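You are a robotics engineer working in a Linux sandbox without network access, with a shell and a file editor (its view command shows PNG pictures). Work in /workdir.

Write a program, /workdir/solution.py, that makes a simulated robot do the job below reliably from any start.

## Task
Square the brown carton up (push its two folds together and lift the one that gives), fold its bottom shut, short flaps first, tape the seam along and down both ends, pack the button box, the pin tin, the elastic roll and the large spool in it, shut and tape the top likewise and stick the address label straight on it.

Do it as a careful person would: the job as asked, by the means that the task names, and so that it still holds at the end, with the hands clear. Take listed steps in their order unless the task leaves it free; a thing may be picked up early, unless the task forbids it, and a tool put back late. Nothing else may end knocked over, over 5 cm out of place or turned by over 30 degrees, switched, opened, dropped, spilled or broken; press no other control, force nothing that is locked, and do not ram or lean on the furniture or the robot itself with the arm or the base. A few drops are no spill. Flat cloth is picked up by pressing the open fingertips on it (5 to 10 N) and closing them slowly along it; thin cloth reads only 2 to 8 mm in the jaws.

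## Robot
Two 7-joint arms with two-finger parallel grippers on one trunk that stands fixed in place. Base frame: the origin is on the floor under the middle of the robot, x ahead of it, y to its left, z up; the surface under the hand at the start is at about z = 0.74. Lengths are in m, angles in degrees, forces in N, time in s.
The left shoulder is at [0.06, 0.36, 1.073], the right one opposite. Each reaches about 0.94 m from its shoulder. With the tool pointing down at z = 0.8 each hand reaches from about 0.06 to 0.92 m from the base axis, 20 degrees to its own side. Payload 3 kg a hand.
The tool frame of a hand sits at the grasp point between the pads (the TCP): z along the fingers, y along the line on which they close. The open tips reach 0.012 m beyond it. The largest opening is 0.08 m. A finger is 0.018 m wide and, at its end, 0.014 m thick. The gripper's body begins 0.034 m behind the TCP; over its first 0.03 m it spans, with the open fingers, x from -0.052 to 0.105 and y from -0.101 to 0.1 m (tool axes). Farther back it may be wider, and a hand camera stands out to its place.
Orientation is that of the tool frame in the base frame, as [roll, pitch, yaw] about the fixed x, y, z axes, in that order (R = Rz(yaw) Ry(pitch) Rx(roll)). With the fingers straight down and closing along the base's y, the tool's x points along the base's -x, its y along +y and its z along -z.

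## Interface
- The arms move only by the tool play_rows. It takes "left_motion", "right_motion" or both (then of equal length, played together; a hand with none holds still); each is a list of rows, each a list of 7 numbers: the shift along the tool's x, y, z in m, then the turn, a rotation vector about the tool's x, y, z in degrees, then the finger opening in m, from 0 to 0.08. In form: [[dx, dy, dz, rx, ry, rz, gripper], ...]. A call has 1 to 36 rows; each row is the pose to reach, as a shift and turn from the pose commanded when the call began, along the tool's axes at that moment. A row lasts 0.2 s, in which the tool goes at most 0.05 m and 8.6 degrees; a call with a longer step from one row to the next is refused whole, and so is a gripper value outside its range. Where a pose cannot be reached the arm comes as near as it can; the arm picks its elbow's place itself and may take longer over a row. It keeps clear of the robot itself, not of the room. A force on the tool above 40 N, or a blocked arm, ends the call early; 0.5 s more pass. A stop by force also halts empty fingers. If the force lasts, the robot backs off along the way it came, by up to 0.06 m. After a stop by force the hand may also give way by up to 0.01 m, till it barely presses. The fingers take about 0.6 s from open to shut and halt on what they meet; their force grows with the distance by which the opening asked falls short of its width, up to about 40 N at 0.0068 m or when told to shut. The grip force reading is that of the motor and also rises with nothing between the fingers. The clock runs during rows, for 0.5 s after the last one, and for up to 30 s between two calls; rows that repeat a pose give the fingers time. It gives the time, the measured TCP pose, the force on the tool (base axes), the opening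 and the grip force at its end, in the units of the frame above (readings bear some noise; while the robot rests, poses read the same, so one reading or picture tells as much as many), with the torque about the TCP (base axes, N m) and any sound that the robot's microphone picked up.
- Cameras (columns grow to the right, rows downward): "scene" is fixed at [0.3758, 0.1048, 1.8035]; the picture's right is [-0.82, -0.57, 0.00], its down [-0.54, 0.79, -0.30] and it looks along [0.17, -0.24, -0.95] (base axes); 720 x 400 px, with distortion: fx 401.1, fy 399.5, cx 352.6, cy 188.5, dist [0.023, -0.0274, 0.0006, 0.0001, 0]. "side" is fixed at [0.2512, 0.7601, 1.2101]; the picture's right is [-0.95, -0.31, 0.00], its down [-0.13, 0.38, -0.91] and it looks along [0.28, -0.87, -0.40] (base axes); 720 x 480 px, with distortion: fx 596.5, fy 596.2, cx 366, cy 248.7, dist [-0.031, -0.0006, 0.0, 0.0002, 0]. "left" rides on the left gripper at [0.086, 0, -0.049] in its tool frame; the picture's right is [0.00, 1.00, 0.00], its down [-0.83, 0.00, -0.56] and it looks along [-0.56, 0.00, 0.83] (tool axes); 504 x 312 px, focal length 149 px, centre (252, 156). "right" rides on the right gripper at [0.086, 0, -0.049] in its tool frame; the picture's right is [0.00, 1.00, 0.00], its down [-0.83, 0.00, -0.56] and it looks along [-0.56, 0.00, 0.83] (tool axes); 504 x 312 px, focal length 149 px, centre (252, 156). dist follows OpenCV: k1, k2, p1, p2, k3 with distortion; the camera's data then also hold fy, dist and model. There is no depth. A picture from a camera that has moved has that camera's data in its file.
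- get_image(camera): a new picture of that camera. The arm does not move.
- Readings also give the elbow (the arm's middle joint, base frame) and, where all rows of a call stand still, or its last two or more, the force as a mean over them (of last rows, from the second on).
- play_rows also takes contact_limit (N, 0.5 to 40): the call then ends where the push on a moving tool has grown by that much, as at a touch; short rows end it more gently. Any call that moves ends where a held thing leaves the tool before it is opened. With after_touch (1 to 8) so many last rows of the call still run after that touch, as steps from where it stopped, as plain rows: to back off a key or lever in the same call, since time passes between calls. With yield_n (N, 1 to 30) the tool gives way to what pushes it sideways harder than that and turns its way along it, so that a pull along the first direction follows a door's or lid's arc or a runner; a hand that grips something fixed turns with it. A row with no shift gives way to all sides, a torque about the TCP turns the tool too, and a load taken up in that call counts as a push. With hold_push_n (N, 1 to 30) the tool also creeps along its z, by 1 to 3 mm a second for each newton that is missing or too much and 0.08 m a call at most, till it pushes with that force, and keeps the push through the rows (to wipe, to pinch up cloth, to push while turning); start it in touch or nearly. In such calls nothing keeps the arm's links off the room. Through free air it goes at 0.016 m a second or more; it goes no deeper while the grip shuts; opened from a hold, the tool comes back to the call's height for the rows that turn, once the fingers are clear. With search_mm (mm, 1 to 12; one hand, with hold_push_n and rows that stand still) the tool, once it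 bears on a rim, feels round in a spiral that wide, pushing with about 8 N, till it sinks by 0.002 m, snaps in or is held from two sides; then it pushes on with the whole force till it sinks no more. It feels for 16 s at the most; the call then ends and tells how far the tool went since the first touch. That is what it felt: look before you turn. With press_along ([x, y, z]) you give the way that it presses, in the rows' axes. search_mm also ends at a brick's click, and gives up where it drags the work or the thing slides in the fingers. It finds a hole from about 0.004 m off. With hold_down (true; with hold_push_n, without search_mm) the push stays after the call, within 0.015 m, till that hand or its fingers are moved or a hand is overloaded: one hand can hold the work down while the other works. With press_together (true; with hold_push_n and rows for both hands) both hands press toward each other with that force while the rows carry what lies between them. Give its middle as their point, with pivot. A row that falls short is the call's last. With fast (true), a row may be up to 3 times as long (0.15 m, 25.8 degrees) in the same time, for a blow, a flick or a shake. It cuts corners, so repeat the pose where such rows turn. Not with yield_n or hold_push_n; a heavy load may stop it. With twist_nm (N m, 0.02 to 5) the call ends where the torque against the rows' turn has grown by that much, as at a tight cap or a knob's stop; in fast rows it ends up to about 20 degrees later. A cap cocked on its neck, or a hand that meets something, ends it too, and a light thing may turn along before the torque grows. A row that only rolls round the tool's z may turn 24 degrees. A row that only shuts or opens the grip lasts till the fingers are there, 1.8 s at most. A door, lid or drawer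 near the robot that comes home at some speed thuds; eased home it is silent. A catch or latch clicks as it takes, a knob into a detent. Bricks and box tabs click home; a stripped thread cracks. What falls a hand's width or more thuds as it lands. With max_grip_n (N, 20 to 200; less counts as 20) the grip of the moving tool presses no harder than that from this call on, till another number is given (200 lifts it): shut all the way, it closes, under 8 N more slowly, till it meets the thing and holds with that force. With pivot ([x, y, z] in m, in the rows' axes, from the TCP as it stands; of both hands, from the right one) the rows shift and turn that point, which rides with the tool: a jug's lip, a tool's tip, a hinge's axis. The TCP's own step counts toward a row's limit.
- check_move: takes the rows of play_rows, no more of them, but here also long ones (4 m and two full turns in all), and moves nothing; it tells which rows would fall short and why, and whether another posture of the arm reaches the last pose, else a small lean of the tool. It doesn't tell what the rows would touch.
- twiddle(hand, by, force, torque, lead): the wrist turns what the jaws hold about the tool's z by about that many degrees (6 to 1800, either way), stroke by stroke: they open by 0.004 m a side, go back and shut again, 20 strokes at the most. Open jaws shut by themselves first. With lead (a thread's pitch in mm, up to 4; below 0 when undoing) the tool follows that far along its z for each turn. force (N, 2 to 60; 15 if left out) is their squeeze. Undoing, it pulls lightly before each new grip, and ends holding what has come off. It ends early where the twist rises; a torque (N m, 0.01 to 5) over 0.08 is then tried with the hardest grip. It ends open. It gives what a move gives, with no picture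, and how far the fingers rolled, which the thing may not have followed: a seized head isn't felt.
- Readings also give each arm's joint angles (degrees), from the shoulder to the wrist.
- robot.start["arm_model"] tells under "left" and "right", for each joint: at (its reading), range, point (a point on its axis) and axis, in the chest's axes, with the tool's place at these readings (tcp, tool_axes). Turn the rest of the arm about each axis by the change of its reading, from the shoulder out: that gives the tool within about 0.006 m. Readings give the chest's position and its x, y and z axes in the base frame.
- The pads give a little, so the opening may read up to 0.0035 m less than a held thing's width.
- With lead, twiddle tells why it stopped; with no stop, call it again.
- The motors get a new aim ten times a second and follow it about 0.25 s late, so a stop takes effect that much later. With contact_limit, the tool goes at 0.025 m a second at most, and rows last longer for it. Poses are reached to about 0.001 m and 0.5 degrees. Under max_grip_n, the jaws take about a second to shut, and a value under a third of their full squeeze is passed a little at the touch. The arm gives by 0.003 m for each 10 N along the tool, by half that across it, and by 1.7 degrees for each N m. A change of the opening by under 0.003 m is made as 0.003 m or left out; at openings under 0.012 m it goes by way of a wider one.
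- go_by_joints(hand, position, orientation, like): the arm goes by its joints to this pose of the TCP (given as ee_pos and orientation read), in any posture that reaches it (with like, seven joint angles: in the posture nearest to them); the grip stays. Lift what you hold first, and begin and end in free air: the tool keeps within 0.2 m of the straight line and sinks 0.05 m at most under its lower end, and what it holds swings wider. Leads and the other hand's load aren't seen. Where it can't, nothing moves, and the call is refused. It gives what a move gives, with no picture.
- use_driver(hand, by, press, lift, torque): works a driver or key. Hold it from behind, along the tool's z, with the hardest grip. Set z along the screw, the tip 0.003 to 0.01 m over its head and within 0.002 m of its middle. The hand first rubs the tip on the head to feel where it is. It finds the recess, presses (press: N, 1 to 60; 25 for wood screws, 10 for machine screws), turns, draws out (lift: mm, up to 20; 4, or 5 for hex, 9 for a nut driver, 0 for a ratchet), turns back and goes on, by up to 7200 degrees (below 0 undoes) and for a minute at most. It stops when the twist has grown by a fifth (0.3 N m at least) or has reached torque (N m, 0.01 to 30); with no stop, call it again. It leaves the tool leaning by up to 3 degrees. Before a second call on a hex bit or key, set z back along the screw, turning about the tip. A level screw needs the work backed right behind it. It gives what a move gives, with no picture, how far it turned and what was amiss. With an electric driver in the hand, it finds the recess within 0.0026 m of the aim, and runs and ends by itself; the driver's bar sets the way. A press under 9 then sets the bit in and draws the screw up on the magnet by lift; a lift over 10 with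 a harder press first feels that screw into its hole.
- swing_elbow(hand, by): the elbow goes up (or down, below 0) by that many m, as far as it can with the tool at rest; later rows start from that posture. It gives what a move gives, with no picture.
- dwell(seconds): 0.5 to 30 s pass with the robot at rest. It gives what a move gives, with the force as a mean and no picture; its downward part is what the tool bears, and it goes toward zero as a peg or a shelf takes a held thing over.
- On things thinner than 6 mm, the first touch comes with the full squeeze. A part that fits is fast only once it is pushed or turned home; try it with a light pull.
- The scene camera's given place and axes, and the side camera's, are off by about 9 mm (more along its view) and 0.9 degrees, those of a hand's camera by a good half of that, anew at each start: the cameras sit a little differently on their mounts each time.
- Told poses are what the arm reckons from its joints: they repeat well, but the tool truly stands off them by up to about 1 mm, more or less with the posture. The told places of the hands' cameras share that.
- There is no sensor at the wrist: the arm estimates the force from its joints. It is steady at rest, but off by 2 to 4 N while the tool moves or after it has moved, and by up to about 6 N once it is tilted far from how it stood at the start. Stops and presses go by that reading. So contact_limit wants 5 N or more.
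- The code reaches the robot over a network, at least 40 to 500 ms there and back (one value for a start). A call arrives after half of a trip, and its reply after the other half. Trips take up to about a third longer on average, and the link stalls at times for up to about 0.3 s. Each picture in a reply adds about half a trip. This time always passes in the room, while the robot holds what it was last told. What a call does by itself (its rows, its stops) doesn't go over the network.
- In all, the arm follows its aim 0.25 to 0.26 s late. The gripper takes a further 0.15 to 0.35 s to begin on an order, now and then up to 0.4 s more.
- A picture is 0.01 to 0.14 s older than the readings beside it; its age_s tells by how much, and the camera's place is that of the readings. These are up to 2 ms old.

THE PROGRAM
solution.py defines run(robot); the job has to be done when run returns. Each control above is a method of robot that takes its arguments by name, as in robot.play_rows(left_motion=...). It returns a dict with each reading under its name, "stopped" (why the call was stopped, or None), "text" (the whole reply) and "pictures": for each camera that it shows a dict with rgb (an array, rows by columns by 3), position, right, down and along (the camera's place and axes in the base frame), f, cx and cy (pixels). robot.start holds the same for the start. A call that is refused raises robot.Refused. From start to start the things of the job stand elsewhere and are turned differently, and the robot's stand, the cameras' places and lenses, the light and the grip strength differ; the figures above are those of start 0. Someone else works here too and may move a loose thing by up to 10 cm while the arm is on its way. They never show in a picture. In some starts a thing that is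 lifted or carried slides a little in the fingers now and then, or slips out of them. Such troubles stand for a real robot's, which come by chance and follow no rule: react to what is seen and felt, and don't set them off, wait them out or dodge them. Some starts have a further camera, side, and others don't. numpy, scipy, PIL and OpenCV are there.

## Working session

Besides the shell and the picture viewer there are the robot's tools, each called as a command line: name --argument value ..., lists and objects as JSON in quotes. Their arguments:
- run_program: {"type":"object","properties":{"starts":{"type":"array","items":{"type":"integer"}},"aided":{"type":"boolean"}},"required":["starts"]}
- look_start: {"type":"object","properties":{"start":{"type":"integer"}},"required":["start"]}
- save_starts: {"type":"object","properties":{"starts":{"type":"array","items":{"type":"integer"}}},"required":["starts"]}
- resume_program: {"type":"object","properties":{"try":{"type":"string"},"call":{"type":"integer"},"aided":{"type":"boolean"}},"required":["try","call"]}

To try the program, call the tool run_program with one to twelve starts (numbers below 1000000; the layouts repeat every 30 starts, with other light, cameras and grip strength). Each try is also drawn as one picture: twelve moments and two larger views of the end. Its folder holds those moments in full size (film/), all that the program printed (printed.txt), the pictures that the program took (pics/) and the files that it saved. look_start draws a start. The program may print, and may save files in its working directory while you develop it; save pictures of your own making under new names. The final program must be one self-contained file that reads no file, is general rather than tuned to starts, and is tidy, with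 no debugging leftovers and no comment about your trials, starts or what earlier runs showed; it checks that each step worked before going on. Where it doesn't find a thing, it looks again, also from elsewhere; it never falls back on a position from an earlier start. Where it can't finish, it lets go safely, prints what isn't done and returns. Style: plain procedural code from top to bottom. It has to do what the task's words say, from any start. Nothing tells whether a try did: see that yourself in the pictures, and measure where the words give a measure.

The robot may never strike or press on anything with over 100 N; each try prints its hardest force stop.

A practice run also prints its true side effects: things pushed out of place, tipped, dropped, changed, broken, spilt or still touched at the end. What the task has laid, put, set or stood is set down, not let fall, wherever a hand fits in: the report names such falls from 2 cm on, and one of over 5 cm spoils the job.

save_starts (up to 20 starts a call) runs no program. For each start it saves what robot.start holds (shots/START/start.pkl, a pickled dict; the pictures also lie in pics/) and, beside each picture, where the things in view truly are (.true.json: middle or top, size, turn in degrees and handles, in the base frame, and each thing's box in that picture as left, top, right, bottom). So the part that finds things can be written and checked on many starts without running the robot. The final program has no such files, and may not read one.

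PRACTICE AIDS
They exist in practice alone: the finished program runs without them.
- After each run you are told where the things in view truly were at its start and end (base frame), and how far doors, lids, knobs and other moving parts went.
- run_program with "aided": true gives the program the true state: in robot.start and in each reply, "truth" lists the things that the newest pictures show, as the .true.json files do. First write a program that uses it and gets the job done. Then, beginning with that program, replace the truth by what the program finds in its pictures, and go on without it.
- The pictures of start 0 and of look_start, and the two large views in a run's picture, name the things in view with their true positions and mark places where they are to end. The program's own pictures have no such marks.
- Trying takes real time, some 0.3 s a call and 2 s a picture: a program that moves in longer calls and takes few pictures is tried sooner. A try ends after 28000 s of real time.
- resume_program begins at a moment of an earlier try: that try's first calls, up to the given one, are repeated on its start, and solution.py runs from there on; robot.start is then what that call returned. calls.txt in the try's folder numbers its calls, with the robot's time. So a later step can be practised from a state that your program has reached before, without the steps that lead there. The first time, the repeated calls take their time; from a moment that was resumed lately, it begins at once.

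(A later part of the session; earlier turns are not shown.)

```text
truly, parts that move: brown carton left bottom flap turns from 90 (shut) to 0 (open) degrees: 0 at the start, 0 to 157 on the way, 89.9 at the end; brown carton front bottom flap turns from 90 (shut) to 0 (open) degrees: 0 at the start, -1.5 to 90.4 on the way, 90.2 at the end; brown carton left wall turns from 90 (shut) to 0 (open) degrees: 2 at the start, 2 to 134.3 on the way, 89.2 at the end; brown carton back bottom flap turns from 90 (shut) to 0 (open) degrees: 0 at the start, 0 to 90.4 on the way, 90 at the end; brown carton back wall turns from 90 (shut) to 0 (open) degrees: 178 at the start, 45.7 to 178 on the way, 90.8 at the end; brown carton left top flap turns from 90 (shut) to 0 (open) degrees: 0 at the start, 0 to 0 on the way, 0 at the end; brown carton front top flap turns from 90 (shut) to 0 (open) degrees: 0 at the start, -152.7 to 1.6 on the way, -88.9 at the end; brown carton back top flap turns from 90 (shut) to 0 (open) degrees: 0 at the start, -150.1 to 3.1 on the way, -87.1 at the end
Stopped: stopped in row 7 (right hand): the force on the tool passed its limit at 40 N (the readings are from after the stop); the commanded pose is now the measured one. Not done: packing, standing its flaps up, folding its top shut, taping its top, labelling.

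start 188: the program ran to its end; ended at 1120 s after 473 calls; force stops 0; side effects: button box was let fall 4 cm into its place; pin tin was let fall 4 cm into its place; elastic roll was let fall 4 cm into its place; picture: runs/125_start188/film.png
truly, at the start (base frame, m): brown carton middle [0.57, -0.191, 0.742], turned -67.0 degrees; button box middle [0.446, 0.102, 0.76], turned -87.0 degrees; brown carton inside top [0.529, -0.208, 0.813], turned -67.0 degrees; pin tin middle [0.446, -0.002, 0.758], turned -95.0 degrees; elastic roll middle [0.534, 0.102, 0.76], turned -90.0 degrees; large spool middle [0.534, -0.002, 0.776], turned -90.0 degrees; address label middle [0.645, 0.021, 0.815], turned -92.0 degrees; label feeder middle [0.671, 0.02, 0.777], turned -92.0 degrees; brown carton back bottom flap middle [0.544, -0.353, 0.751], turned to 0.0 degrees (shut 90.0, open 0.0); brown carton front bottom flap middle [0.49, -0.224, 0.742], turned to 0.0 degrees (shut 90.0, open 0.0); grey cardigan middle [0.695, 0.259, 0.768], its own corners (two of the hem, then the upper outer ends) [[0.703, 0.333, 0.743], [0.765, 0.18, 0.743], [0.694, 0.205, 0.745], [0.638, 0.261, 0.742]], the middle of its top edge [0.753, 0.287, 0.742], 16% lying open; brown carton left bottom flap middle [0.483, -0.194, 0.748], turned to 0.0 degrees (shut 90.0, open 0.0); brown carton back wall middle [0.624, -0.32, 0.751], turned to 178.0 degrees (shut 90.0, open 0.0); brown carton left wall middle [0.559, -0.163, 0.748], turned to 2.0 degrees (shut 90.0, open 0.0); notions board middle [0.49, 0.05, 0.744], turned -90.0 degrees; brown carton back top flap middle [0.704, -0.287, 0.751], turned to 0.0 degrees (shut 90.0, open 0.0)
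truly, at the end (base frame, m): brown carton middle [0.554, -0.145, 0.792], turned 9.0 degrees; button box middle [0.625, -0.194, 0.759], turned 11.0 degrees; brown carton inside top [0.565, -0.216, 0.748], turned 9.0 degrees; pin tin middle [0.506, -0.217, 0.757], turned -169.0 degrees; elastic roll middle [0.569, -0.243, 0.755], turned -84.0 degrees; large spool middle [0.559, -0.195, 0.771], turned -81.0 degrees; address label middle [0.568, -0.216, 0.845], turned -81.0 degrees; red tape gun middle [0.551, -0.558, 0.769], turned 11.0 degrees; notions board middle [0.49, 0.05, 0.744], turned -90.0 degrees; label feeder middle [0.671, 0.019, 0.777], turned -92.0 degrees; grey cardigan middle [0.695, 0.259, 0.768], its own corners (two of the hem, then the upper outer ends) [[0.703, 0.333, 0.743], [0.765, 0.18, 0.743], [0.694, 0.205, 0.745], [0.638, 0.261, 0.742]], the middle of its top edge [0.753, 0.287, 0.742], 16% lying open; brown carton front top flap middle [0.559, -0.181, 0.843], turned to 90.3 degrees (shut 90.0, open 0.0); brown carton back top flap middle [0.574, -0.251, 0.843], turned to 90.2 degrees (shut 90.0, open 0.0); brown carton back wall middle [0.58, -0.287, 0.792], turned to 91.5 degrees (shut 90.0, open 0.0); brown carton left top flap middle [0.501, -0.226, 0.839], turned to 90.0 degrees (shut 90.0, open 0.0); orange shorts middle [0.675, -0.794, 0.782], its own corners (two of the hem, then the upper outer ends) [[0.627, -0.767, 0.741], [0.662, -0.851, 0.741], [0.713, -0.819, 0.744], [0.712, -0.769, 0.741]], the middle of its top edge [0.749, -0.775, 0.742], 19% lying open
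truly, parts that move: brown carton back bottom flap turns from 90 (shut) to 0 (open) degrees: 0 at the start, -0.8 to 90.4 on the way, 90 at the end; brown carton front bottom flap turns from 90 (shut) to 0 (open) degrees: 0 at the start, -0.1 to 90.4 on the way, 90 at the end; brown carton left bottom flap turns from 90 (shut) to 0 (open) degrees: 0 at the start, 0 to 150.3 on the way, 89.7 at the end; brown carton back wall turns from 90 (shut) to 0 (open) degrees: 178 at the start, 45.8 to 178 on the way, 91.5 at the end; brown carton left wall turns from 90 (shut) to 0 (open) degrees: 2 at the start, 2 to 134.2 on the way, 88.5 at the end; brown carton back top flap turns from 90 (shut) to 0 (open) degrees: 0 at the start, -150.1 to 90.3 on the way, 90.2 at the end; brown carton front top flap turns from 90 (shut) to 0 (open) degrees: 0 at the start, -153.5 to 90.4 on the way, 90.3 at the end; brown carton left top flap turns from 90 (shut) to 0 (open) degrees: 0 at the start, 0 to 145 on the way, 90 at the end

start 189: the program ran to its end; ended at 1023 s after 487 calls; force stops 0; side effects: button box was let fall 3 cm into its place; pin tin was let fall 4 cm into its place; elastic roll was let fall 3 cm into its place; picture: runs/125_start189/film.png
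truly, at the start (base frame, m): brown carton middle [0.658, -0.248, 0.742], turned -107.0 degrees; button box middle [0.596, 0.102, 0.76], turned -87.0 degrees; brown carton inside top [0.615, -0.235, 0.813], turned -107.0 degrees; pin tin middle [0.596, -0.002, 0.758], turned -95.0 degrees; elastic roll middle [0.684, 0.102, 0.76], turned -90.0 degrees; large spool middle [0.684, -0.002, 0.776], turned -90.0 degrees; address label middle [0.833, 0.016, 0.815], turned -76.0 degrees; brown carton back bottom flap middle [0.534, -0.356, 0.751], turned to 0.0 degrees (shut 90.0, open 0.0); notions board middle [0.64, 0.05, 0.744], turned -90.0 degrees; brown carton right bottom flap middle [0.529, -0.386, 0.744], turned to -0.0 degrees (shut 90.0, open 0.0); brown carton back wall middle [0.617, -0.382, 0.751], turned to 178.0 degrees (shut 90.0, open 0.0); brown carton right wall middle [0.608, -0.411, 0.744], turned to 2.0 degrees (shut 90.0, open 0.0); brown carton back top flap middle [0.699, -0.407, 0.751], turned to 0.0 degrees (shut 90.0, open 0.0); brown carton right top flap middle [0.687, -0.434, 0.744], turned to -0.0 degrees (shut 90.0, open 0.0); brown carton front bottom flap middle [0.575, -0.223, 0.742], turned to 0.0 degrees (shut 90.0, open 0.0); brown carton left bottom flap middle [0.588, -0.195, 0.748], turned to 0.0 degrees (shut 90.0, open 0.0)
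truly, at the end (base frame, m): brown carton middle [0.641, -0.132, 0.792], turned -11.0 degrees; button box middle [0.681, -0.229, 0.759], turned 170.0 degrees; brown carton inside top [0.628, -0.203, 0.748], turned -11.0 degrees; pin tin middle [0.566, -0.21, 0.757], turned 170.0 degrees; elastic roll middle [0.633, -0.179, 0.755], turned -136.0 degrees; large spool middle [0.618, -0.233, 0.771], turned -99.0 degrees; address label middle [0.638, -0.203, 0.845], turned -100.0 degrees; notions board middle [0.64, 0.05, 0.744], turned -90.0 degrees; red tape gun middle [0.718, -0.572, 0.769], turned -1.0 degrees; brown carton back top flap middle [0.621, -0.239, 0.843], turned to 90.2 degrees (shut 90.0, open 0.0); brown carton front top flap middle [0.634, -0.167, 0.843], turned to 90.3 degrees (shut 90.0, open 0.0); brown carton back wall middle [0.615, -0.274, 0.792], turned to 90.4 degrees (shut 90.0, open 0.0); brown carton left top flap middle [0.563, -0.19, 0.839], turned to 90.0 degrees (shut 90.0, open 0.0); brown carton right top flap middle [0.693, -0.216, 0.839], turned to 90.0 degrees (shut 90.0, open 0.0); brown carton left wall middle [0.528, -0.184, 0.792], turned to 89.6 degrees (shut 90.0, open 0.0); grey cardigan middle [0.845, 0.259, 0.768], its own corners (two of the hem, then the upper outer ends) [[0.853, 0.333, 0.743], [0.915, 0.18, 0.743], [0.844, 0.205, 0.745], [0.788, 0.261, 0.742]], the middle of its top edge [0.903, 0.287, 0.742], 16% lying open
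truly, parts that move: brown carton back bottom flap turns from 90 (shut) to 0 (open) degrees: 0 at the start, -1.4 to 90.4 on the way, 90 at the end; brown carton right bottom flap turns from 90 (shut) to 0 (open) degrees: -0 at the start, -0 to 148.2 on the way, 89.7 at the end; brown carton back wall turns from 90 (shut) to 0 (open) degrees: 178 at the start, 45.5 to 178 on the way, 90.4 at the end; brown carton right wall turns from 90 (shut) to 0 (open) degrees: 2 at the start, 2 to 134.5 on the way, 89.6 at the end; brown carton back top flap turns from 90 (shut) to 0 (open) degrees: 0 at the start, -151.1 to 90.3 on the way, 90.2 at the end; brown carton right top flap turns from 90 (shut) to 0 (open) degrees: -0 at the start, -0 to 147 on the way, 90 at the end; brown carton front bottom flap turns from 90 (shut) to 0 (open) degrees: 0 at the start, 0 to 90.4 on the way, 90 at the end; brown carton left bottom flap turns from 90 (shut) to 0 (open) degrees: 0 at the start, 0 to 153.7 on the way, 89.7 at the end

start 190: the program ran to its end; ended at 1122 s after 469 calls; force stops 0; side effects: button box was let fall 4 cm into its place; pin tin was let fall 3 cm into its place; elastic roll was let fall 3 cm into its place; picture: runs/125_start190/film.png
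truly, at the start (base frame, m): brown carton middle [0.548, -0.129, 0.742], turned -68.0 degrees; button box middle [0.445, 0.289, 0.76], turned -103.0 degrees; brown carton inside top [0.506, -0.145, 0.813], turned -68.0 degrees; pin tin middle [0.416, 0.189, 0.758], turned -111.0 degrees; elastic roll middle [0.53, 0.265, 0.76], turned -106.0 degrees; large spool middle [0.501, 0.165, 0.776], turned -106.0 degrees; address label middle [0.703, 0.114, 0.815], turned -78.0 degrees; grey cardigan middle [0.695, 0.359, 0.768], its own corners (two of the hem, then the upper outer ends) [[0.703, 0.433, 0.743], [0.765, 0.28, 0.743], [0.694, 0.305, 0.745], [0.638, 0.361, 0.742]], the middle of its top edge [0.752, 0.387, 0.742], 16% lying open; brown carton back wall middle [0.6, -0.259, 0.751], turned to 178.0 degrees (shut 90.0, open 0.0); notions board middle [0.473, 0.227, 0.744], turned -106.0 degrees; brown carton back bottom flap middle [0.519, -0.291, 0.751], turned to 0.0 degrees (shut 90.0, open 0.0); brown carton back top flap middle [0.68, -0.226, 0.751], turned to 0.0 degrees (shut 90.0, open 0.0); brown carton left wall middle [0.537, -0.101, 0.748], turned to 2.0 degrees (shut 90.0, open 0.0); brown carton front bottom flap middle [0.468, -0.161, 0.742], turned to 0.0 degrees (shut 90.0, open 0.0); brown carton left bottom flap middle [0.46, -0.131, 0.748], turned to 0.0 degrees (shut 90.0, open 0.0); label feeder middle [0.729, 0.119, 0.777], turned -78.0 degrees
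truly, at the end (base frame, m): brown carton middle [0.546, -0.124, 0.792], turned 11.0 degrees; button box middle [0.619, -0.169, 0.759], turned 13.0 degrees; brown carton inside top [0.56, -0.194, 0.748], turned 11.0 degrees; pin tin middle [0.5, -0.197, 0.757], turned -168.0 degrees; elastic roll middle [0.564, -0.222, 0.755], turned -97.0 degrees; large spool middle [0.557, -0.174, 0.771], turned -94.0 degrees; address label middle [0.56, -0.196, 0.845], turned -78.0 degrees; red tape gun middle [0.568, -0.442, 0.769], turned -11.0 degrees; notions board middle [0.473, 0.227, 0.744], turned -106.0 degrees; label feeder middle [0.729, 0.119, 0.777], turned -78.0 degrees; orange shorts middle [0.675, -0.694, 0.782], its own corners (two of the hem, then the upper outer ends) [[0.627, -0.667, 0.741], [0.662, -0.751, 0.741], [0.713, -0.719, 0.744], [0.712, -0.669, 0.741]], the middle of its top edge [0.749, -0.675, 0.742], 19% lying open; brown carton front top flap middle [0.553, -0.159, 0.843], turned to 90.3 degrees (shut 90.0, open 0.0); brown carton back top flap middle [0.57, -0.229, 0.843], turned to 90.2 degrees (shut 90.0, open 0.0); brown carton back wall middle [0.577, -0.264, 0.792], turned to 91.3 degrees (shut 90.0, open 0.0); brown carton left top flap middle [0.496, -0.206, 0.839], turned to 90.0 degrees (shut 90.0, open 0.0); grey cardigan middle [0.695, 0.359, 0.768], its own corners (two of the hem, then the upper outer ends) [[0.703, 0.433, 0.743], [0.765, 0.28, 0.743], [0.694, 0.305, 0.745], [0.638, 0.361, 0.742]], the middle of its top edge [0.752, 0.387, 0.742], 16% lying open
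truly, parts that move: brown carton back wall turns from 90 (shut) to 0 (open) degrees: 178 at the start, 45.3 to 178 on the way, 91.3 at the end; brown carton back bottom flap turns from 90 (shut) to 0 (open) degrees: 0 at the start, -1 to 90.4 on the way, 90 at the end; brown carton back top flap turns from 90 (shut) to 0 (open) degrees: 0 at the start, -151.2 to 90.3 on the way, 90.2 at the end; brown carton left wall turns from 90 (shut) to 0 (open) degrees: 2 at the start, 2 to 134.7 on the way, 88.7 at the end; brown carton front bottom flap turns from 90 (shut) to 0 (open) degrees: 0 at the start, 0 to 90.4 on the way, 90 at the end; brown carton left bottom flap turns from 90 (shut) to 0 (open) degrees: 0 at the start, 0 to 148.8 on the way, 89.7 at the end; brown carton left top flap turns from 90 (shut) to 0 (open) degrees: 0 at the start, 0 to 146.9 on the way, 90 at the end; brown carton front top flap turns from 90 (shut) to 0 (open) degrees: 0 at the start, -153.7 to 90.3 on the way, 90.3 at the end

start 191: the program ran to its end; ended at 64 s after 39 calls; force stops 0; side effects: none; picture: runs/125_start191/film.png
truly, at the start (base frame, m): brown carton middle [0.635, -0.106, 0.742], turned -103.0 degrees; button box middle [0.505, 0.208, 0.76], turned -94.0 degrees; brown carton inside top [0.591, -0.096, 0.813], turned -103.0 degrees; pin tin middle [0.493, 0.105, 0.758], turned -102.0 degrees; elastic roll middle [0.593, 0.198, 0.76], turned -97.0 degrees; large spool middle [0.581, 0.095, 0.776], turned -97.0 degrees; address label middle [0.727, 0.123, 0.815], turned -62.0 degrees; brown carton back bottom flap middle [0.518, -0.222, 0.751], turned to 0.0 degrees (shut 90.0, open 0.0); brown carton back wall middle [0.602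, -0.242, 0.751], turned to 178.0 degrees (shut 90.0, open 0.0); brown carton right bottom flap middle [0.515, -0.252, 0.744], turned to -0.0 degrees (shut 90.0, open 0.0); brown carton back top flap middle [0.686, -0.262, 0.751], turned to 0.0 degrees (shut 90.0, open 0.0); grey cardigan middle [0.745, 0.359, 0.768], its own corners (two of the hem, then the upper outer ends) [[0.753, 0.433, 0.743], [0.815, 0.28, 0.743], [0.744, 0.305, 0.745], [0.688, 0.361, 0.742]], the middle of its top edge [0.802, 0.387, 0.742], 16% lying open; brown carton front bottom flap middle [0.551, -0.086, 0.742], turned to 0.0 degrees (shut 90.0, open 0.0); brown carton left bottom flap middle [0.562, -0.058, 0.748], turned to 0.0 degrees (shut 90.0, open 0.0); red tape gun middle [0.609, -0.446, 0.769], turned 18.0 degrees; brown carton left wall middle [0.642, -0.077, 0.748], turned to 2.0 degrees (shut 90.0, open 0.0)
truly, at the end (base frame, m): brown carton middle [0.51, -0.132, 0.742], turned -169.0 degrees; button box middle [0.505, 0.208, 0.76], turned -94.0 degrees; brown carton inside top [0.502, -0.088, 0.813], turned -169.0 degrees; pin tin middle [0.493, 0.105, 0.758], turned -102.0 degrees; elastic roll middle [0.593, 0.198, 0.76], turned -97.0 degrees; large spool middle [0.581, 0.095, 0.776], turned -97.0 degrees; address label middle [0.727, 0.123, 0.815], turned -62.0 degrees; brown carton back bottom flap middle [0.357, -0.073, 0.751], turned to 0.0 degrees (shut 90.0, open 0.0); brown carton right bottom flap middle [0.328, -0.083, 0.744], turned to -0.0 degrees (shut 90.0, open 0.0); brown carton front bottom flap middle [0.494, -0.047, 0.742], turned to 0.1 degrees (shut 90.0, open 0.0); notions board middle [0.543, 0.151, 0.744], turned -97.0 degrees; brown carton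 back top flap middle [0.389, -0.243, 0.75], turned to 0.5 degrees (shut 90.0, open 0.0); brown carton left bottom flap middle [0.524, -0.045, 0.748], turned to 0.0 degrees (shut 90.0, open 0.0); red tape gun middle [0.609, -0.447, 0.769], turned 18.0 degrees; brown carton back wall middle [0.373, -0.158, 0.751], turned to 178.0 degrees (shut 90.0, open 0.0)
truly, parts that move: brown carton back bottom flap turns from 90 (shut) to 0 (open) degrees: 0 at the start, 0 to 0 on the way, 0 at the end; brown carton back wall turns from 90 (shut) to 0 (open) degrees: 178 at the start, 178 to 178 on the way, 178 at the end; brown carton right bottom flap turns from 90 (shut) to 0 (open) degrees: -0 at the start, -0 to -0 on the way, -0 at the end; brown carton back top flap turns from 90 (shut) to 0 (open) degrees: 0 at the start, 0 to 0.5 on the way, 0.5 at the end; brown carton front bottom flap turns from 90 (shut) to 0 (open) degrees: 0 at the start, 0 to 0.1 on the way, 0.1 at the end; brown carton left bottom flap turns from 90 (shut) to 0 (open) degrees: 0 at the start, 0 to 0 on the way, 0 at the end; brown carton left wall turns from 90 (shut) to 0 (open) degrees: 2 at the start, 2 to 2 on the way, 2 at the end; brown carton right wall turns from 90 (shut) to 0 (open) degrees: 2 at the start, 2 to 2 on the way, 2 at the end
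Stopped: the carton does not look as it should. Not done: squaring the carton up, turning it bottom up, folding its bottom shut, taping its bottom, turning it upright, packing, standing its flaps up, folding its top shut, taping its top, labelling.

start 209: the program ran to its end; ended at 834 s after 372 calls; force stops 0; side effects: button box was let fall 3 cm into its place; pin tin was let fall 2 cm into its place; elastic roll was let fall 4 cm into its place; picture: runs/125_start209/film.png
truly, at the start (base frame, m): brown carton middle [0.617, -0.158, 0.742], turned -83.0 degrees; button box middle [0.502, 0.186, 0.76], turned -82.0 degrees; brown carton inside top [0.573, -0.163, 0.813], turned -83.0 degrees; pin tin middle [0.512, 0.082, 0.758], turned -90.0 degrees; elastic roll middle [0.59, 0.193, 0.76], turned -85.0 degrees; large spool middle [0.599, 0.09, 0.776], turned -85.0 degrees; address label middle [0.778, 0.068, 0.815], turned -85.0 degrees; brown carton left bottom flap middle [0.532, -0.138, 0.748], turned to 0.0 degrees (shut 90.0, open 0.0); brown carton front bottom flap middle [0.532, -0.168, 0.742], turned to 0.0 degrees (shut 90.0, open 0.0); brown carton left wall middle [0.614, -0.128, 0.748], turned to 2.0 degrees (shut 90.0, open 0.0); brown carton back bottom flap middle [0.549, -0.307, 0.751], turned to 0.0 degrees (shut 90.0, open 0.0); brown carton back wall middle [0.634, -0.297, 0.751], turned to 178.0 degrees (shut 90.0, open 0.0); notions board middle [0.551, 0.138, 0.744], turned -85.0 degrees; brown carton left top flap middle [0.696, -0.118, 0.748], turned to 0.0 degrees (shut 90.0, open 0.0); brown carton front top flap middle [0.703, -0.147, 0.742], turned to 0.0 degrees (shut 90.0, open 0.0); brown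 carton back top flap middle [0.72, -0.286, 0.751], turned to 0.0 degrees (shut 90.0, open 0.0)
truly, at the end (base frame, m): brown carton middle [0.536, -0.177, 0.792], turned 26.0 degrees; button box middle [0.622, -0.203, 0.759], turned 27.0 degrees; brown carton inside top [0.567, -0.242, 0.748], turned 26.0 degrees; pin tin middle [0.51, -0.248, 0.757], turned -157.0 degrees; elastic roll middle [0.579, -0.261, 0.756], turned -60.0 degrees; large spool middle [0.559, -0.215, 0.771], turned -63.0 degrees; address label middle [0.778, 0.068, 0.815], turned -85.0 degrees; brown carton front top flap middle [0.543, -0.193, 0.874], turned to 30.0 degrees (shut 90.0, open 0.0); brown carton back top flap middle [0.593, -0.288, 0.874], turned to 30.5 degrees (shut 90.0, open 0.0); brown carton left top flap middle [0.508, -0.268, 0.841], turned to 86.9 degrees (shut 90.0, open 0.0); brown carton right top flap middle [0.629, -0.213, 0.841], turned to 87.1 degrees (shut 90.0, open 0.0); brown carton left wall middle [0.477, -0.285, 0.793], turned to 88.3 degrees (shut 90.0, open 0.0); brown carton right wall middle [0.66, -0.197, 0.793], turned to 88.3 degrees (shut 90.0, open 0.0); brown carton back wall middle [0.601, -0.305, 0.793], turned to 91.7 degrees (shut 90.0, open 0.0); brown carton front bottom flap middle [0.551, -0.209, 0.742], turned to 89.9 degrees (shut 90.0, open 0.0); brown carton left bottom flap middle [0.508, -0.268, 0.746], turned to 89.7 degrees (shut 90.0, open 0.0)
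truly, parts that move: brown carton left bottom flap turns from 90 (shut) to 0 (open) degrees: 0 at the start, 0 to 152.5 on the way, 89.7 at the end; brown carton front bottom flap turns from 90 (shut) to 0 (open) degrees: 0 at the start, 0 to 90.4 on the way, 89.9 at the end; brown carton left wall turns from 90 (shut) to 0 (open) degrees: 2 at the start, 2 to 135 on the way, 88.3 at the end; brown carton back bottom flap turns from 90 (shut) to 0 (open) degrees: 0 at the start, 0 to 90.4 on the way, 89.9 at the end; brown carton back wall turns from 90 (shut) to 0 (open) degrees: 178 at the start, 45 to 178 on the way, 91.7 at the end; brown carton left top flap turns from 90 (shut) to 0 (open) degrees: 0 at the start, 0 to 145 on the way, 86.9 at the end; brown carton front top flap turns from 90 (shut) to 0 (open) degrees: 0 at the start, -151.5 to 90.3 on the way, 30 at the end; brown carton back top flap turns from 90 (shut) to 0 (open) degrees: 0 at the start, -150.3 to 90.3 on the way, 30.5 at the end
Stopped: the long flaps are not shut. Not done: folding its top shut, taping its top, labelling.

start 213: the program ran to its end; ended at 1030 s after 490 calls; force stops 0; side effects: button box was let fall 4 cm into its place; pin tin was let fall 2 cm into its place; elastic roll was let fall 3 cm into its place; picture: runs/125_start213/film.png
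truly, at the start (base frame, m): brown carton middle [0.576, -0.046, 0.742], turned -81.0 degrees; button box middle [0.533, 0.181, 0.76], turned 63.0 degrees; brown carton inside top [0.532, -0.052, 0.813], turned -81.0 degrees; pin tin middle [0.586, 0.271, 0.758], turned 55.0 degrees; elastic roll middle [0.458, 0.226, 0.76], turned 60.0 degrees; large spool middle [0.51, 0.315, 0.776], turned 60.0 degrees; address label middle [0.735, 0.158, 0.815], turned -95.0 degrees; brown carton left bottom flap middle [0.49, -0.028, 0.748], turned to 0.0 degrees (shut 90.0, open 0.0); brown carton front bottom flap middle [0.49, -0.059, 0.742], turned to 0.0 degrees (shut 90.0, open 0.0); brown carton back bottom flap middle [0.512, -0.197, 0.751], turned to 0.0 degrees (shut 90.0, open 0.0); brown carton left wall middle [0.571, -0.016, 0.748], turned to 2.0 degrees (shut 90.0, open 0.0); brown carton back wall middle [0.597, -0.184, 0.751], turned to 178.0 degrees (shut 90.0, open 0.0); brown carton left top flap middle [0.653, -0.003, 0.748], turned to 0.0 degrees (shut 90.0, open 0.0); brown carton front top flap middle [0.661, -0.032, 0.742], turned to 0.0 degrees (shut 90.0, open 0.0); brown carton back top flap middle [0.682, -0.171, 0.751], turned to 0.0 degrees (shut 90.0, open 0.0); notions board middle [0.522, 0.248, 0.744], turned 60.0 degrees
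truly, at the end (base frame, m): brown carton middle [0.57, -0.145, 0.792], turned 7.0 degrees; button box middle [0.636, -0.198, 0.759], turned -171.0 degrees; brown carton inside top [0.578, -0.216, 0.748], turned 7.0 degrees; pin tin middle [0.519, -0.209, 0.757], turned -173.0 degrees; elastic roll middle [0.58, -0.242, 0.755], turned 66.0 degrees; large spool middle [0.571, -0.189, 0.771], turned 67.0 degrees; address label middle [0.582, -0.218, 0.845], turned -83.0 degrees; red tape gun middle [0.592, -0.441, 0.769], turned 26.0 degrees; notions board middle [0.522, 0.248, 0.744], turned 60.0 degrees; label feeder middle [0.76, 0.156, 0.777], turned -95.0 degrees; orange shorts middle [0.725, -0.694, 0.782], its own corners (two of the hem, then the upper outer ends) [[0.677, -0.667, 0.741], [0.712, -0.751, 0.741], [0.763, -0.719, 0.744], [0.762, -0.669, 0.741]], the middle of its top edge [0.799, -0.675, 0.742], 19% lying open; brown carton front top flap middle [0.574, -0.18, 0.843], turned to 90.3 degrees (shut 90.0, open 0.0); brown carton back top flap middle [0.584, -0.252, 0.843], turned to 90.2 degrees (shut 90.0, open 0.0); brown carton back wall middle [0.588, -0.287, 0.792], turned to 90.7 degrees (shut 90.0, open 0.0); brown carton left top flap middle [0.513, -0.224, 0.839], turned to 89.9 degrees (shut 90.0, open 0.0); brown carton right top flap middle [0.644, -0.209, 0.839], turned to 89.9 degrees (shut 90.0, open 0.0)
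truly, parts that move: brown carton left bottom flap turns from 90 (shut) to 0 (open) degrees: 0 at the start, 0 to 148.5 on the way, 89.7 at the end; brown carton front bottom flap turns from 90 (shut) to 0 (open) degrees: 0 at the start, 0 to 90.4 on the way, 90 at the end; brown carton back bottom flap turns from 90 (shut) to 0 (open) degrees: 0 at the start, -0.1 to 90.4 on the way, 90 at the end; brown carton left wall turns from 90 (shut) to 0 (open) degrees: 2 at the start, 2 to 133.7 on the way, 89.3 at the end; brown carton back wall turns from 90 (shut) to 0 (open) degrees: 178 at the start, 46.3 to 178 on the way, 90.7 at the end; brown carton left top flap turns from 90 (shut) to 0 (open) degrees: 0 at the start, 0 to 144.5 on the way, 89.9 at the end; brown carton front top flap turns from 90 (shut) to 0 (open) degrees: 0 at the start, -154.6 to 90.3 on the way, 90.3 at the end; brown carton back top flap turns from 90 (shut) to 0 (open) degrees: 0 at the start, -149.3 to 90.4 on the way, 90.2 at the end

start 214: the program ran to its end; ended at 1065 s after 488 calls; force stops 0; side effects: button box was let fall 4 cm into its place; pin tin was let fall 4 cm into its place; elastic roll was let fall 4 cm into its place; picture: runs/125_start214/film.png
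truly, at the start (base frame, m): brown carton middle [0.617, -0.205, 0.742], turned -44.0 degrees; button box middle [0.599, 0.01, 0.76], turned 71.0 degrees; brown carton inside top [0.586, -0.237, 0.813], turned -44.0 degrees; pin tin middle [0.638, 0.106, 0.758], turned 63.0 degrees; elastic roll middle [0.518, 0.042, 0.76], turned 68.0 degrees; large spool middle [0.557, 0.139, 0.776], turned 68.0 degrees; address label middle [0.797, -0.028, 0.815], turned -103.0 degrees; brown carton left bottom flap middle [0.538, -0.243, 0.748], turned to 0.0 degrees (shut 90.0, open 0.0); brown carton front bottom flap middle [0.557, -0.267, 0.742], turned to 0.0 degrees (shut 90.0, open 0.0); notions board middle [0.578, 0.074, 0.744], turned 68.0 degrees; brown carton left wall middle [0.596, -0.184, 0.748], turned to 2.0 degrees (shut 90.0, open 0.0); brown carton back bottom flap middle [0.657, -0.364, 0.751], turned to 0.0 degrees (shut 90.0, open 0.0); brown carton back wall middle [0.717, -0.303, 0.751], turned to 178.0 degrees (shut 90.0, open 0.0); grey cardigan middle [0.795, 0.209, 0.768], its own corners (two of the hem, then the upper outer ends) [[0.803, 0.283, 0.743], [0.865, 0.13, 0.743], [0.794, 0.155, 0.745], [0.738, 0.211, 0.742]], the middle of its top edge [0.853, 0.237, 0.742], 16% lying open; brown carton left top flap middle [0.653, -0.125, 0.748], turned to 0.0 degrees (shut 90.0, open 0.0); brown carton front top flap middle [0.678, -0.143, 0.742], turned to 0.0 degrees (shut 90.0, open 0.0)
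truly, at the end (base frame, m): brown carton middle [0.598, -0.169, 0.792], turned 2.0 degrees; button box middle [0.659, -0.223, 0.759], turned -178.0 degrees; brown carton inside top [0.6, -0.241, 0.748], turned 2.0 degrees; pin tin middle [0.54, -0.228, 0.757], turned -180.0 degrees; elastic roll middle [0.601, -0.265, 0.755], turned 68.0 degrees; large spool middle [0.604, -0.218, 0.771], turned 74.0 degrees; address label middle [0.613, -0.241, 0.845], turned -87.0 degrees; red tape gun middle [0.642, -0.612, 0.769], turned 25.0 degrees; notions board middle [0.578, 0.074, 0.744], turned 68.0 degrees; brown carton front top flap middle [0.599, -0.205, 0.843], turned to 90.3 degrees (shut 90.0, open 0.0); brown carton back top flap middle [0.606, -0.277, 0.843], turned to 90.2 degrees (shut 90.0, open 0.0); brown carton back wall middle [0.607, -0.313, 0.792], turned to 91.8 degrees (shut 90.0, open 0.0); grey cardigan middle [0.795, 0.209, 0.768], its own corners (two of the hem, then the upper outer ends) [[0.803, 0.283, 0.743], [0.865, 0.13, 0.743], [0.794, 0.155, 0.745], [0.738, 0.211, 0.742]], the middle of its top edge [0.853, 0.237, 0.742], 16% lying open; brown carton left top flap middle [0.536, -0.242, 0.839], turned to 90.0 degrees (shut 90.0, open 0.0); label feeder middle [0.822, -0.034, 0.777], turned -102.0 degrees; brown carton right top flap middle [0.669, -0.24, 0.839], turned to 90.0 degrees (shut 90.0, open 0.0)
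truly, parts that move: brown carton left bottom flap turns from 90 (shut) to 0 (open) degrees: 0 at the start, 0 to 152.4 on the way, 89.7 at the end; brown carton front bottom flap turns from 90 (shut) to 0 (open) degrees: 0 at the start, 0 to 90.3 on the way, 90 at the end; brown carton left wall turns from 90 (shut) to 0 (open) degrees: 2 at the start, 2 to 134.2 on the way, 88.2 at the end; brown carton back bottom flap turns from 90 (shut) to 0 (open) degrees: 0 at the start, -0.3 to 90.4 on the way, 90 at the end; brown carton back wall turns from 90 (shut) to 0 (open) degrees: 178 at the start, 45.8 to 178 on the way, 91.8 at the end; brown carton left top flap turns from 90 (shut) to 0 (open) degrees: 0 at the start, 0 to 145.5 on the way, 90 at the end; brown carton front top flap turns from 90 (shut) to 0 (open) degrees: 0 at the start, -152.6 to 90.4 on the way, 90.3 at the end; brown carton back top flap turns from 90 (shut) to 0 (open) degrees: 0 at the start, -151.3 to 90.4 on the way, 90.2 at the end
```

```bash
cd /workdir; cmp solution.py old/solution_125.py && echo same; ls runs | grep '^125'; for s in 186 209 187 191; do echo "== $s"; tail -n 12 runs/125_start$s/printed.txt; done
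```

```text
same
125_start185
125_start186
125_start187
125_start188
125_start189
125_start190
125_start191
125_start209
125_start213
125_start214
== 186
Stopped: the long flaps are not shut. Not done: folding its top shut, taping its top, labelling.
== 209
Stopped: the long flaps are not shut. Not done: folding its top shut, taping its top, labelling.
== 187
Stopped: stopped in row 7 (right hand): the force on the tool passed its limit at 40 N (the readings are from after the stop); the commanded pose is now the measured one. Not done: packing, standing its flaps up, folding its top shut, taping its top, labelling.
== 191
Stopped: the carton does not look as it should. Not done: squaring the carton up, turning it bottom up, folding its bottom shut, taping its bottom, turning it upright, packing, standing its flaps up, folding its top shut, taping its top, labelling.
```

```bash
cd /workdir; cat src/50_carton.py
```

```text
# ---------------------------------------------------------------- the carton's shape

def drag_flat():
    """Slides the flat carton to its place, square to the robot, under the open right fingertips."""
    def grip_yaw():
        yaw = np.clip(0, -40 - min(turn(), 0), 120 - max(turn(), 0))
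        return yaw + wrap(S["flat carton"][2] - yaw, 90)

    def turn():
        """The hand turns a little further than the carton, which lags behind."""
        wanted = -wrap(S["flat carton"][2] - 20, 180) - 20
        return wanted + np.clip(0.2 * wanted, -3.5, 3.5)

    S["flat carton"] = S["carton"]
    close_in("right", "flat carton", lambda name, rise: (at(S[name], TABLE + rise), down(grip_yaw())),
             (0.16, 0.035), "left")
    middle, goal, start_yaw = S["flat carton"], S["flat spot"], grip_yaw()
    go("right", at(middle, TABLE + 0.035), down(start_yaw), step=0.02)
    touch("right", -0.022 * Z)
    low = place_of("right")[2] - 0.004
    go("right", at(middle, low), step=0.002, hold=1)
    move(right=[(at(middle + (goal - middle) * min(1, 1.4 * s) + 0.022 * np.sin(np.pi * s) * X, low),
                 down(start_yaw + turn() * s)) for s in np.linspace(0, 1, 11)[1:]], step=0.015, turn=4, hold=1)
    shift("right", 0.03 * Z, step=0.01)
    S["carton"] = goal


def square_up(opened, again):
    """Pushes the two folds together, lifts the right one and bends the tube over so that it stays square."""
    x, fold = S["carton"][0], S["carton"][1] + 0.102 + 0.069 * np.cos(np.radians(opened))
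    room = float(np.clip(fold - (S["left limit"] - 0.155), 0, 0.12))

    def stop(y, lean, z):
        R = rot(X, -lean) @ down(-90)
        tip = vec(x, y, TABLE + z + 0.0012 + 0.018 * np.sin(np.radians(lean)))
        return tip - R @ vec(-0.009, 0, TIP), R, 0.0

    def lifter(y, a, more=0.0, press=1.0):
        wall = rot(X, -a) @ -Y
        corner = vec(x, y - 0.202, TABLE + CARD) + 0.14 * wall
        squeeze = np.interp(a, (0, 5, 10, 17, 30, 45, 78, 100),
                            (0.012, 0.025 + more, 0.026 + more, 0.0205, 0.006, 0.003, 0.002, 0))
        load = np.interp(a, (55, 75, 105, 130), (0, 0.0045, 0.005, 0.002))
        R = rot(X, -np.interp(a, (32, 72), (8, 45))) @ down(90)
        contact = vec(-0.009, 0, TIP - np.interp(a, (0, 10, 45), (0.002, 0.0055, 0.012)))
        return corner + press * (squeeze * Y - load * wall) - R @ contact, R, 0.0

    def both_at(a, more=0.0, gap=0.0):
        y = fold - room * np.interp(a, (max(opened, 36), max(opened, 36) + 16), (0, 1))
        lean, z = np.interp(a, (50, 64, 78), (0, 27, 29)), np.interp(a, (24, 34, 64, 78), (0, 0.003, 0.003, 0.007))
        return {"left": stop(y + 0.45 * gap, lean, z), "right": lifter(y - gap, a, more)}

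    first = max(opened - 8, 0)
    clear = both_at(first, gap=0.026)
    above = [{hand: (p + rise * Z, R, 0.0) for hand, (p, R, _) in clear.items()} for rise in (0.2, 0.03, 0.004)]
    both(above[:2])
    # Each try squeezes a little more. A carton that rises flat pushes the hands apart harder than one that opens.
    for more, stiff in ((0.003 if again else 0.0, 27), (0.003, 30), (0.005, 32), (None, None)):
        both(above[2:], step=0.008)
        both([clear], step=0.001)
        if more is None:
            raise Trouble("the carton's folds do not give")
        both([both_at(first)], step=0.004, hold=1)
        if opened:
            break
        if not both([both_at(a, more) for a in np.arange(1, 31, 1.5)], hold=2, may_stop=True):
            if force("left")[1] - force("right")[1] < stiff:
                break
            both([both_at(a) for a in (25, 20, 15, 10, 5, 0)])
    both([both_at(a) for a in np.arange(first or 32, 79, 2)], step=0.009, turn=4, hold=1, may_stop=True)
    fold -= room
    press = np.interp(force("right")[2], (17, 33), (1, 0.4))
    both([{"left": stop(fold + np.interp(a, (80, 96), (0, 0.018)), 29, 0.007), "right": lifter(fold, a, press=press)}
          for a in range(80, 97, 2)], step=0.009, turn=4, hold=1, may_stop=True)
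    for waypoint in (stop(fold + 0.04, 29, 0.02), stop(fold + 0.07, 27, 0.12), stop(fold + 0.16, 0, 0.3)):
        move(left=waypoint, step=0.03, may_stop=True)
    move(right=[lifter(fold, a, press=press) for a in range(98, 135, 3)], hold=12, may_stop=True)
    move(right=[lifter(fold, a, press=-0.5) for a in range(126, 81, -4)]
         + [(lifter(fold, 82)[0] + vec(0, -0.02, 0.05), None)])
    S["carton"] = vec(x, fold - 0.11, 0)


def wall_hold(middle, yaw, reach, roll, offset):
    """Both hands' fingertips on two opposite walls, which face left and right of the heading yaw."""
    across = heading(yaw + 90)
    up = rot(across, roll) @ Z
    poses = {}
    for hand in HANDS:
        outward = SIDE[hand] * across
        R = frame(-outward * np.cos(np.radians(14)) - up * np.sin(np.radians(14)), up)
        poses[hand] = (middle + offset + outward * reach - R @ vec(0.009, 0, TIP), R, 0.03)
    return poses


def tip_over(half_width, grip, roll, heights):
    """Lifts the carton between both hands and turns it a quarter forwards.

    grip is where the fingertips lie, ahead of and above the walls' middle; heights are those of
    that middle over the table before, during and after the turn.
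    """
    def pose(p, height, heading_now, angle, gap):
        offset = rot(Z, heading_now) @ rot(Y, angle) @ vec(grip[0], 0, grip[1])
        return wall_hold(at(p, TABLE + height), heading_now, half_width + gap, roll + angle, offset)

    middle, yaw, goal, goal_yaw = S["carton"], S["carton"][2], S["spot"], 0
    before, during, after = heights
    squeeze = -0.005
    above = pose(middle, before + 0.17, yaw, 0, 0.05)
    both([{hand: (above[hand][0], rot(X, -SIDE[hand] * 50) @ down(0), 0.03) for hand in HANDS}]
         * bool(turn_of("left")[2, 2] < -0.8) + [above, pose(middle, before + 0.03, yaw, 0, 0.025)])
    both([pose(middle, before, yaw, 0, 0.012)], step=0.02)
    both([pose(middle, before, yaw, 0, squeeze)], step=0.004, hold=1)
    S["lifted"] = True
    both([pose(middle, before + 0.01, yaw, 0, squeeze)], step=0.005)
    both([pose(middle, during, yaw, 0, squeeze)]
         + [pose(middle + (goal - middle) * s, during, yaw + (goal_yaw - yaw) * s, 90 * s, squeeze)
            for s in np.linspace(0, 1, 16)[1:]]
         + [pose(goal, after + 0.008, goal_yaw, 90, squeeze)], step=0.02)
    both([pose(goal, after - 0.001, goal_yaw, 90, squeeze)], step=0.003, hold=1)
    S["lifted"] = False
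    both([pose(goal, after - 0.001, goal_yaw, 90, 0.012)], step=0.004)
    both([pose(goal, after + 0.02, goal_yaw, 90, 0.025), pose(goal, after + 0.14, goal_yaw, 90, 0.05)], may_stop=True)
    S["carton"] = goal


def on_flap(hinge, outward, angle, radius, R, gap=0.0, opening=0.0):
    """The leading fingertip on the outer face of a flap that is turned in by angle, radius from its hinge."""
    s, c = np.sin(np.radians(angle)), np.cos(np.radians(angle))
    along, normal = Z * c - outward * s, outward * c + Z * s
    corners = fingertips(R, opening)
    leading = corners.mean(0) - np.sign(R[:, 1] @ outward) * opening / 2 * R[:, 1]
    return (hinge + along * (radius - leading @ along)
            + normal * (CARD / 2 + gap - (corners @ normal).min()), R, opening)


def fold_short_flaps(height):
    """Folds in the two short flaps, on the left and the right, together, so that the carton stays put."""
    middle, yaw, hinge_height = S["carton"], S["carton"][2] - 90, TABLE + height - 0.004

    def pose(angle, gap=0.0, rise=0.0):
        poses = {}
        for hand in HANDS:
            outward = SIDE[hand] * heading(yaw + 90)
            R = rot(heading(yaw), -SIDE[hand] * 48) @ down(yaw)
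            poses[hand] = on_flap(at(middle, hinge_height + rise) + outward * HALF_LONG, outward, angle, 0.045, R, gap)
        return poses

    both([pose(0, 0.04, 0.09), pose(0, 0.02)])
    both([pose(a) for a in np.linspace(0, 105, 16)], step=0.007, hold=5)
    both([pose(a) for a in np.linspace(105, 40, 7)] + [pose(30, 0.02, 0.03), pose(0, 0.04, 0.09)], step=0.02)


# Where the left hand holds the long flaps down: along and across the seam, and how it points.
ON_SEAM, BESIDE_SEAM = (-0.062, 0, -47, 40), (0.0, 0.055, -90, 35)


def holding_pose(height, along, across, direction, slope, rise):
    """The left fingertips, spread, on the carton's top; direction and slope tell how the hand points."""
    R = aim(S["carton"][2] + direction, slope)
    p = placed(vec(along, across, height + CARD / 2 + rise), S["carton"])
    return p - lowest_point(R, 0.06), R, 0.06


def on_long_flap(hand, height, angle, gap=0.0, rise=0.0):
    yaw = S["carton"][2]
    R = rot(heading(yaw), -SIDE[hand] * 55) @ down(yaw - SIDE[hand] * 90)
    hinge = placed(vec(0.025, SIDE[hand] * HALF_SHORT, height + rise), S["carton"])
    return on_flap(hinge, SIDE[hand] * heading(yaw + 90), angle, 0.055, R, gap)


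def fold_long_flaps(height):
    """Folds in both long flaps together and keeps a hand on each."""
    def poses(*values):
        return {hand: on_long_flap(hand, height, *values) for hand in HANDS}

    for tighter in (0.002, 0.004, None):
        both([poses(0, 0.05, 0.09), poses(0, 0.03)])
        if not both([poses(a) for a in np.linspace(0, 96, 16)], step=0.007, hold=10, may_stop=True):
            return
        if tighter is None:
            raise Trouble("the long flaps jam")
        # A short flap that stands up a little wedges the long ones.
        both([poses(0, 0.03, 0.01), poses(0, 0.05, 0.09)], step=0.02)
        see_carton(carton(height, 0, 85))
        crease_short_flaps(height, tighter)
        see_carton(carton(height, 0, 85))


def shut_long_flaps(height):
    """Folds in both long flaps and leaves the left hand astride the seam, holding them down.

    A finger that slid on a flap would drag the carton, so one finger stays put while the other reaches over the seam.
    """
    def astride(rise):
        return holding_pose(height, *ON_SEAM, rise)

    def spread(opening):
        p, R, wide = astride(0.002)
        tilted = R @ rot(Z, -6)
        return p - (wide / 2 + 0.007) * R[:, 1] + (opening / 2 + 0.007) * tilted[:, 1], tilted, opening

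    def sweep(angle, gap=0.0, rise=0.0):
        hinge = placed(vec(-0.042, HALF_SHORT, height + rise), S["carton"])
        return on_flap(hinge, heading(S["carton"][2] + 90), angle, 0.051, spread(0)[1], gap)

    for _ in range(3):
        fold_long_flaps(height)
        move(left=[on_long_flap("left", height, a) for a in (80, 60, 40, 20)]
             + [on_long_flap("left", height, 0, 0.05, 0.1)], step=0.02)
        reach("left", *sweep(0, 0.04, 0.1)[:2], (41, 34, -2, 111, 126, 19, -2))
        move(left=[sweep(10, 0.02, 0.02), sweep(20, 0.005)])
        move(left=[sweep(a) for a in range(25, 90, 8)] + [spread(0.0)]
             + [spread(opening) for opening in np.linspace(0.012, 0.06, 13)] + [astride(0.002), astride(-0.01)],
             step=0.007, hold=1)
        move(right=[on_long_flap("right", height, 90, 0.02), on_long_flap("right", height, 0, 0.05, 0.1)], step=0.02)
        see_held_carton(height)
        if np.linalg.norm(astride(-0.01)[0] - place_of("left")) < 0.02:
            return
        see_carton(carton(height, 25, 85))
    raise Trouble("the left fingers do not come to lie on both long flaps")


def crease_short_flaps(height, tighter=0.0, first=1):
    """Bends each short flap far in, between the right fingers astride its wall, so that it stays down.

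    Where a finger lands on the wall, it draws back and leaves the rest undone.
    """
    middle, yaw, hinge_height = S["carton"], wrap(S["carton"][2] - 140, 180) + 50, TABLE + height - 0.004
    across, R = heading(yaw + 90), down(yaw)
    go("right", at(middle - 0.036 * heading(yaw), hinge_height + 0.12), R, 0.042)
    for side in (first, -first):
        wall = middle + side * HALF_LONG * across - 0.036 * heading(yaw)
        astride, low = wall - side * 0.011 * across, hinge_height - 0.014
        go("right", at(astride, hinge_height + 0.065), R, 0.042)
        if (go("right", at(astride, low + 0.016), step=0.012, may_stop=True)
                or go("right", at(astride, low), step=0.005, hold=1, may_stop=True)):
            go("right", at(place_of("right"), hinge_height + 0.1), step=0.02)
            return
        for inward, opening in ((0.013, 0.03), (0.007 - tighter / 2, 0.018 - tighter)):
            go("right", at(wall - side * inward * across, low), opening=opening, hold=3, may_stop=True)
        wait(1.5)
        go("right", at(astride, low), opening=0.042, hold=3)
        go("right", at(astride, hinge_height + 0.065), step=0.02)


def swing_round(height, goal, way=Y):
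    """Turns and slides the standing carton by its upright flap on the side way."""
    def pose(share, rise):
        now = S["carton"] + (goal - S["carton"]) * share
        grip = way * (HALF_LONG, HALF_SHORT, 0) + (height + FLAP - 0.014 + rise) * Z
        return placed(grip, now), down(now[2] + 90 * abs(way[0]))

    go("right", *pose(0, 0.06), 0.05)
    go("right", *pose(0, 0), step=0.02)
    go("right", opening=0.0, hold=4)
    if not 0.001 < width("right") < 0.008:       # the flap is not between the fingers
        goal = S["carton"]
    move(right=[pose(s, 0.001) for s in np.linspace(0, 1, 16)] + [pose(1, 0)], step=0.012, hold=2)
    go("right", opening=0.04, hold=3)
    go("right", *pose(1, 0.06))
    S["carton"] = goal
```

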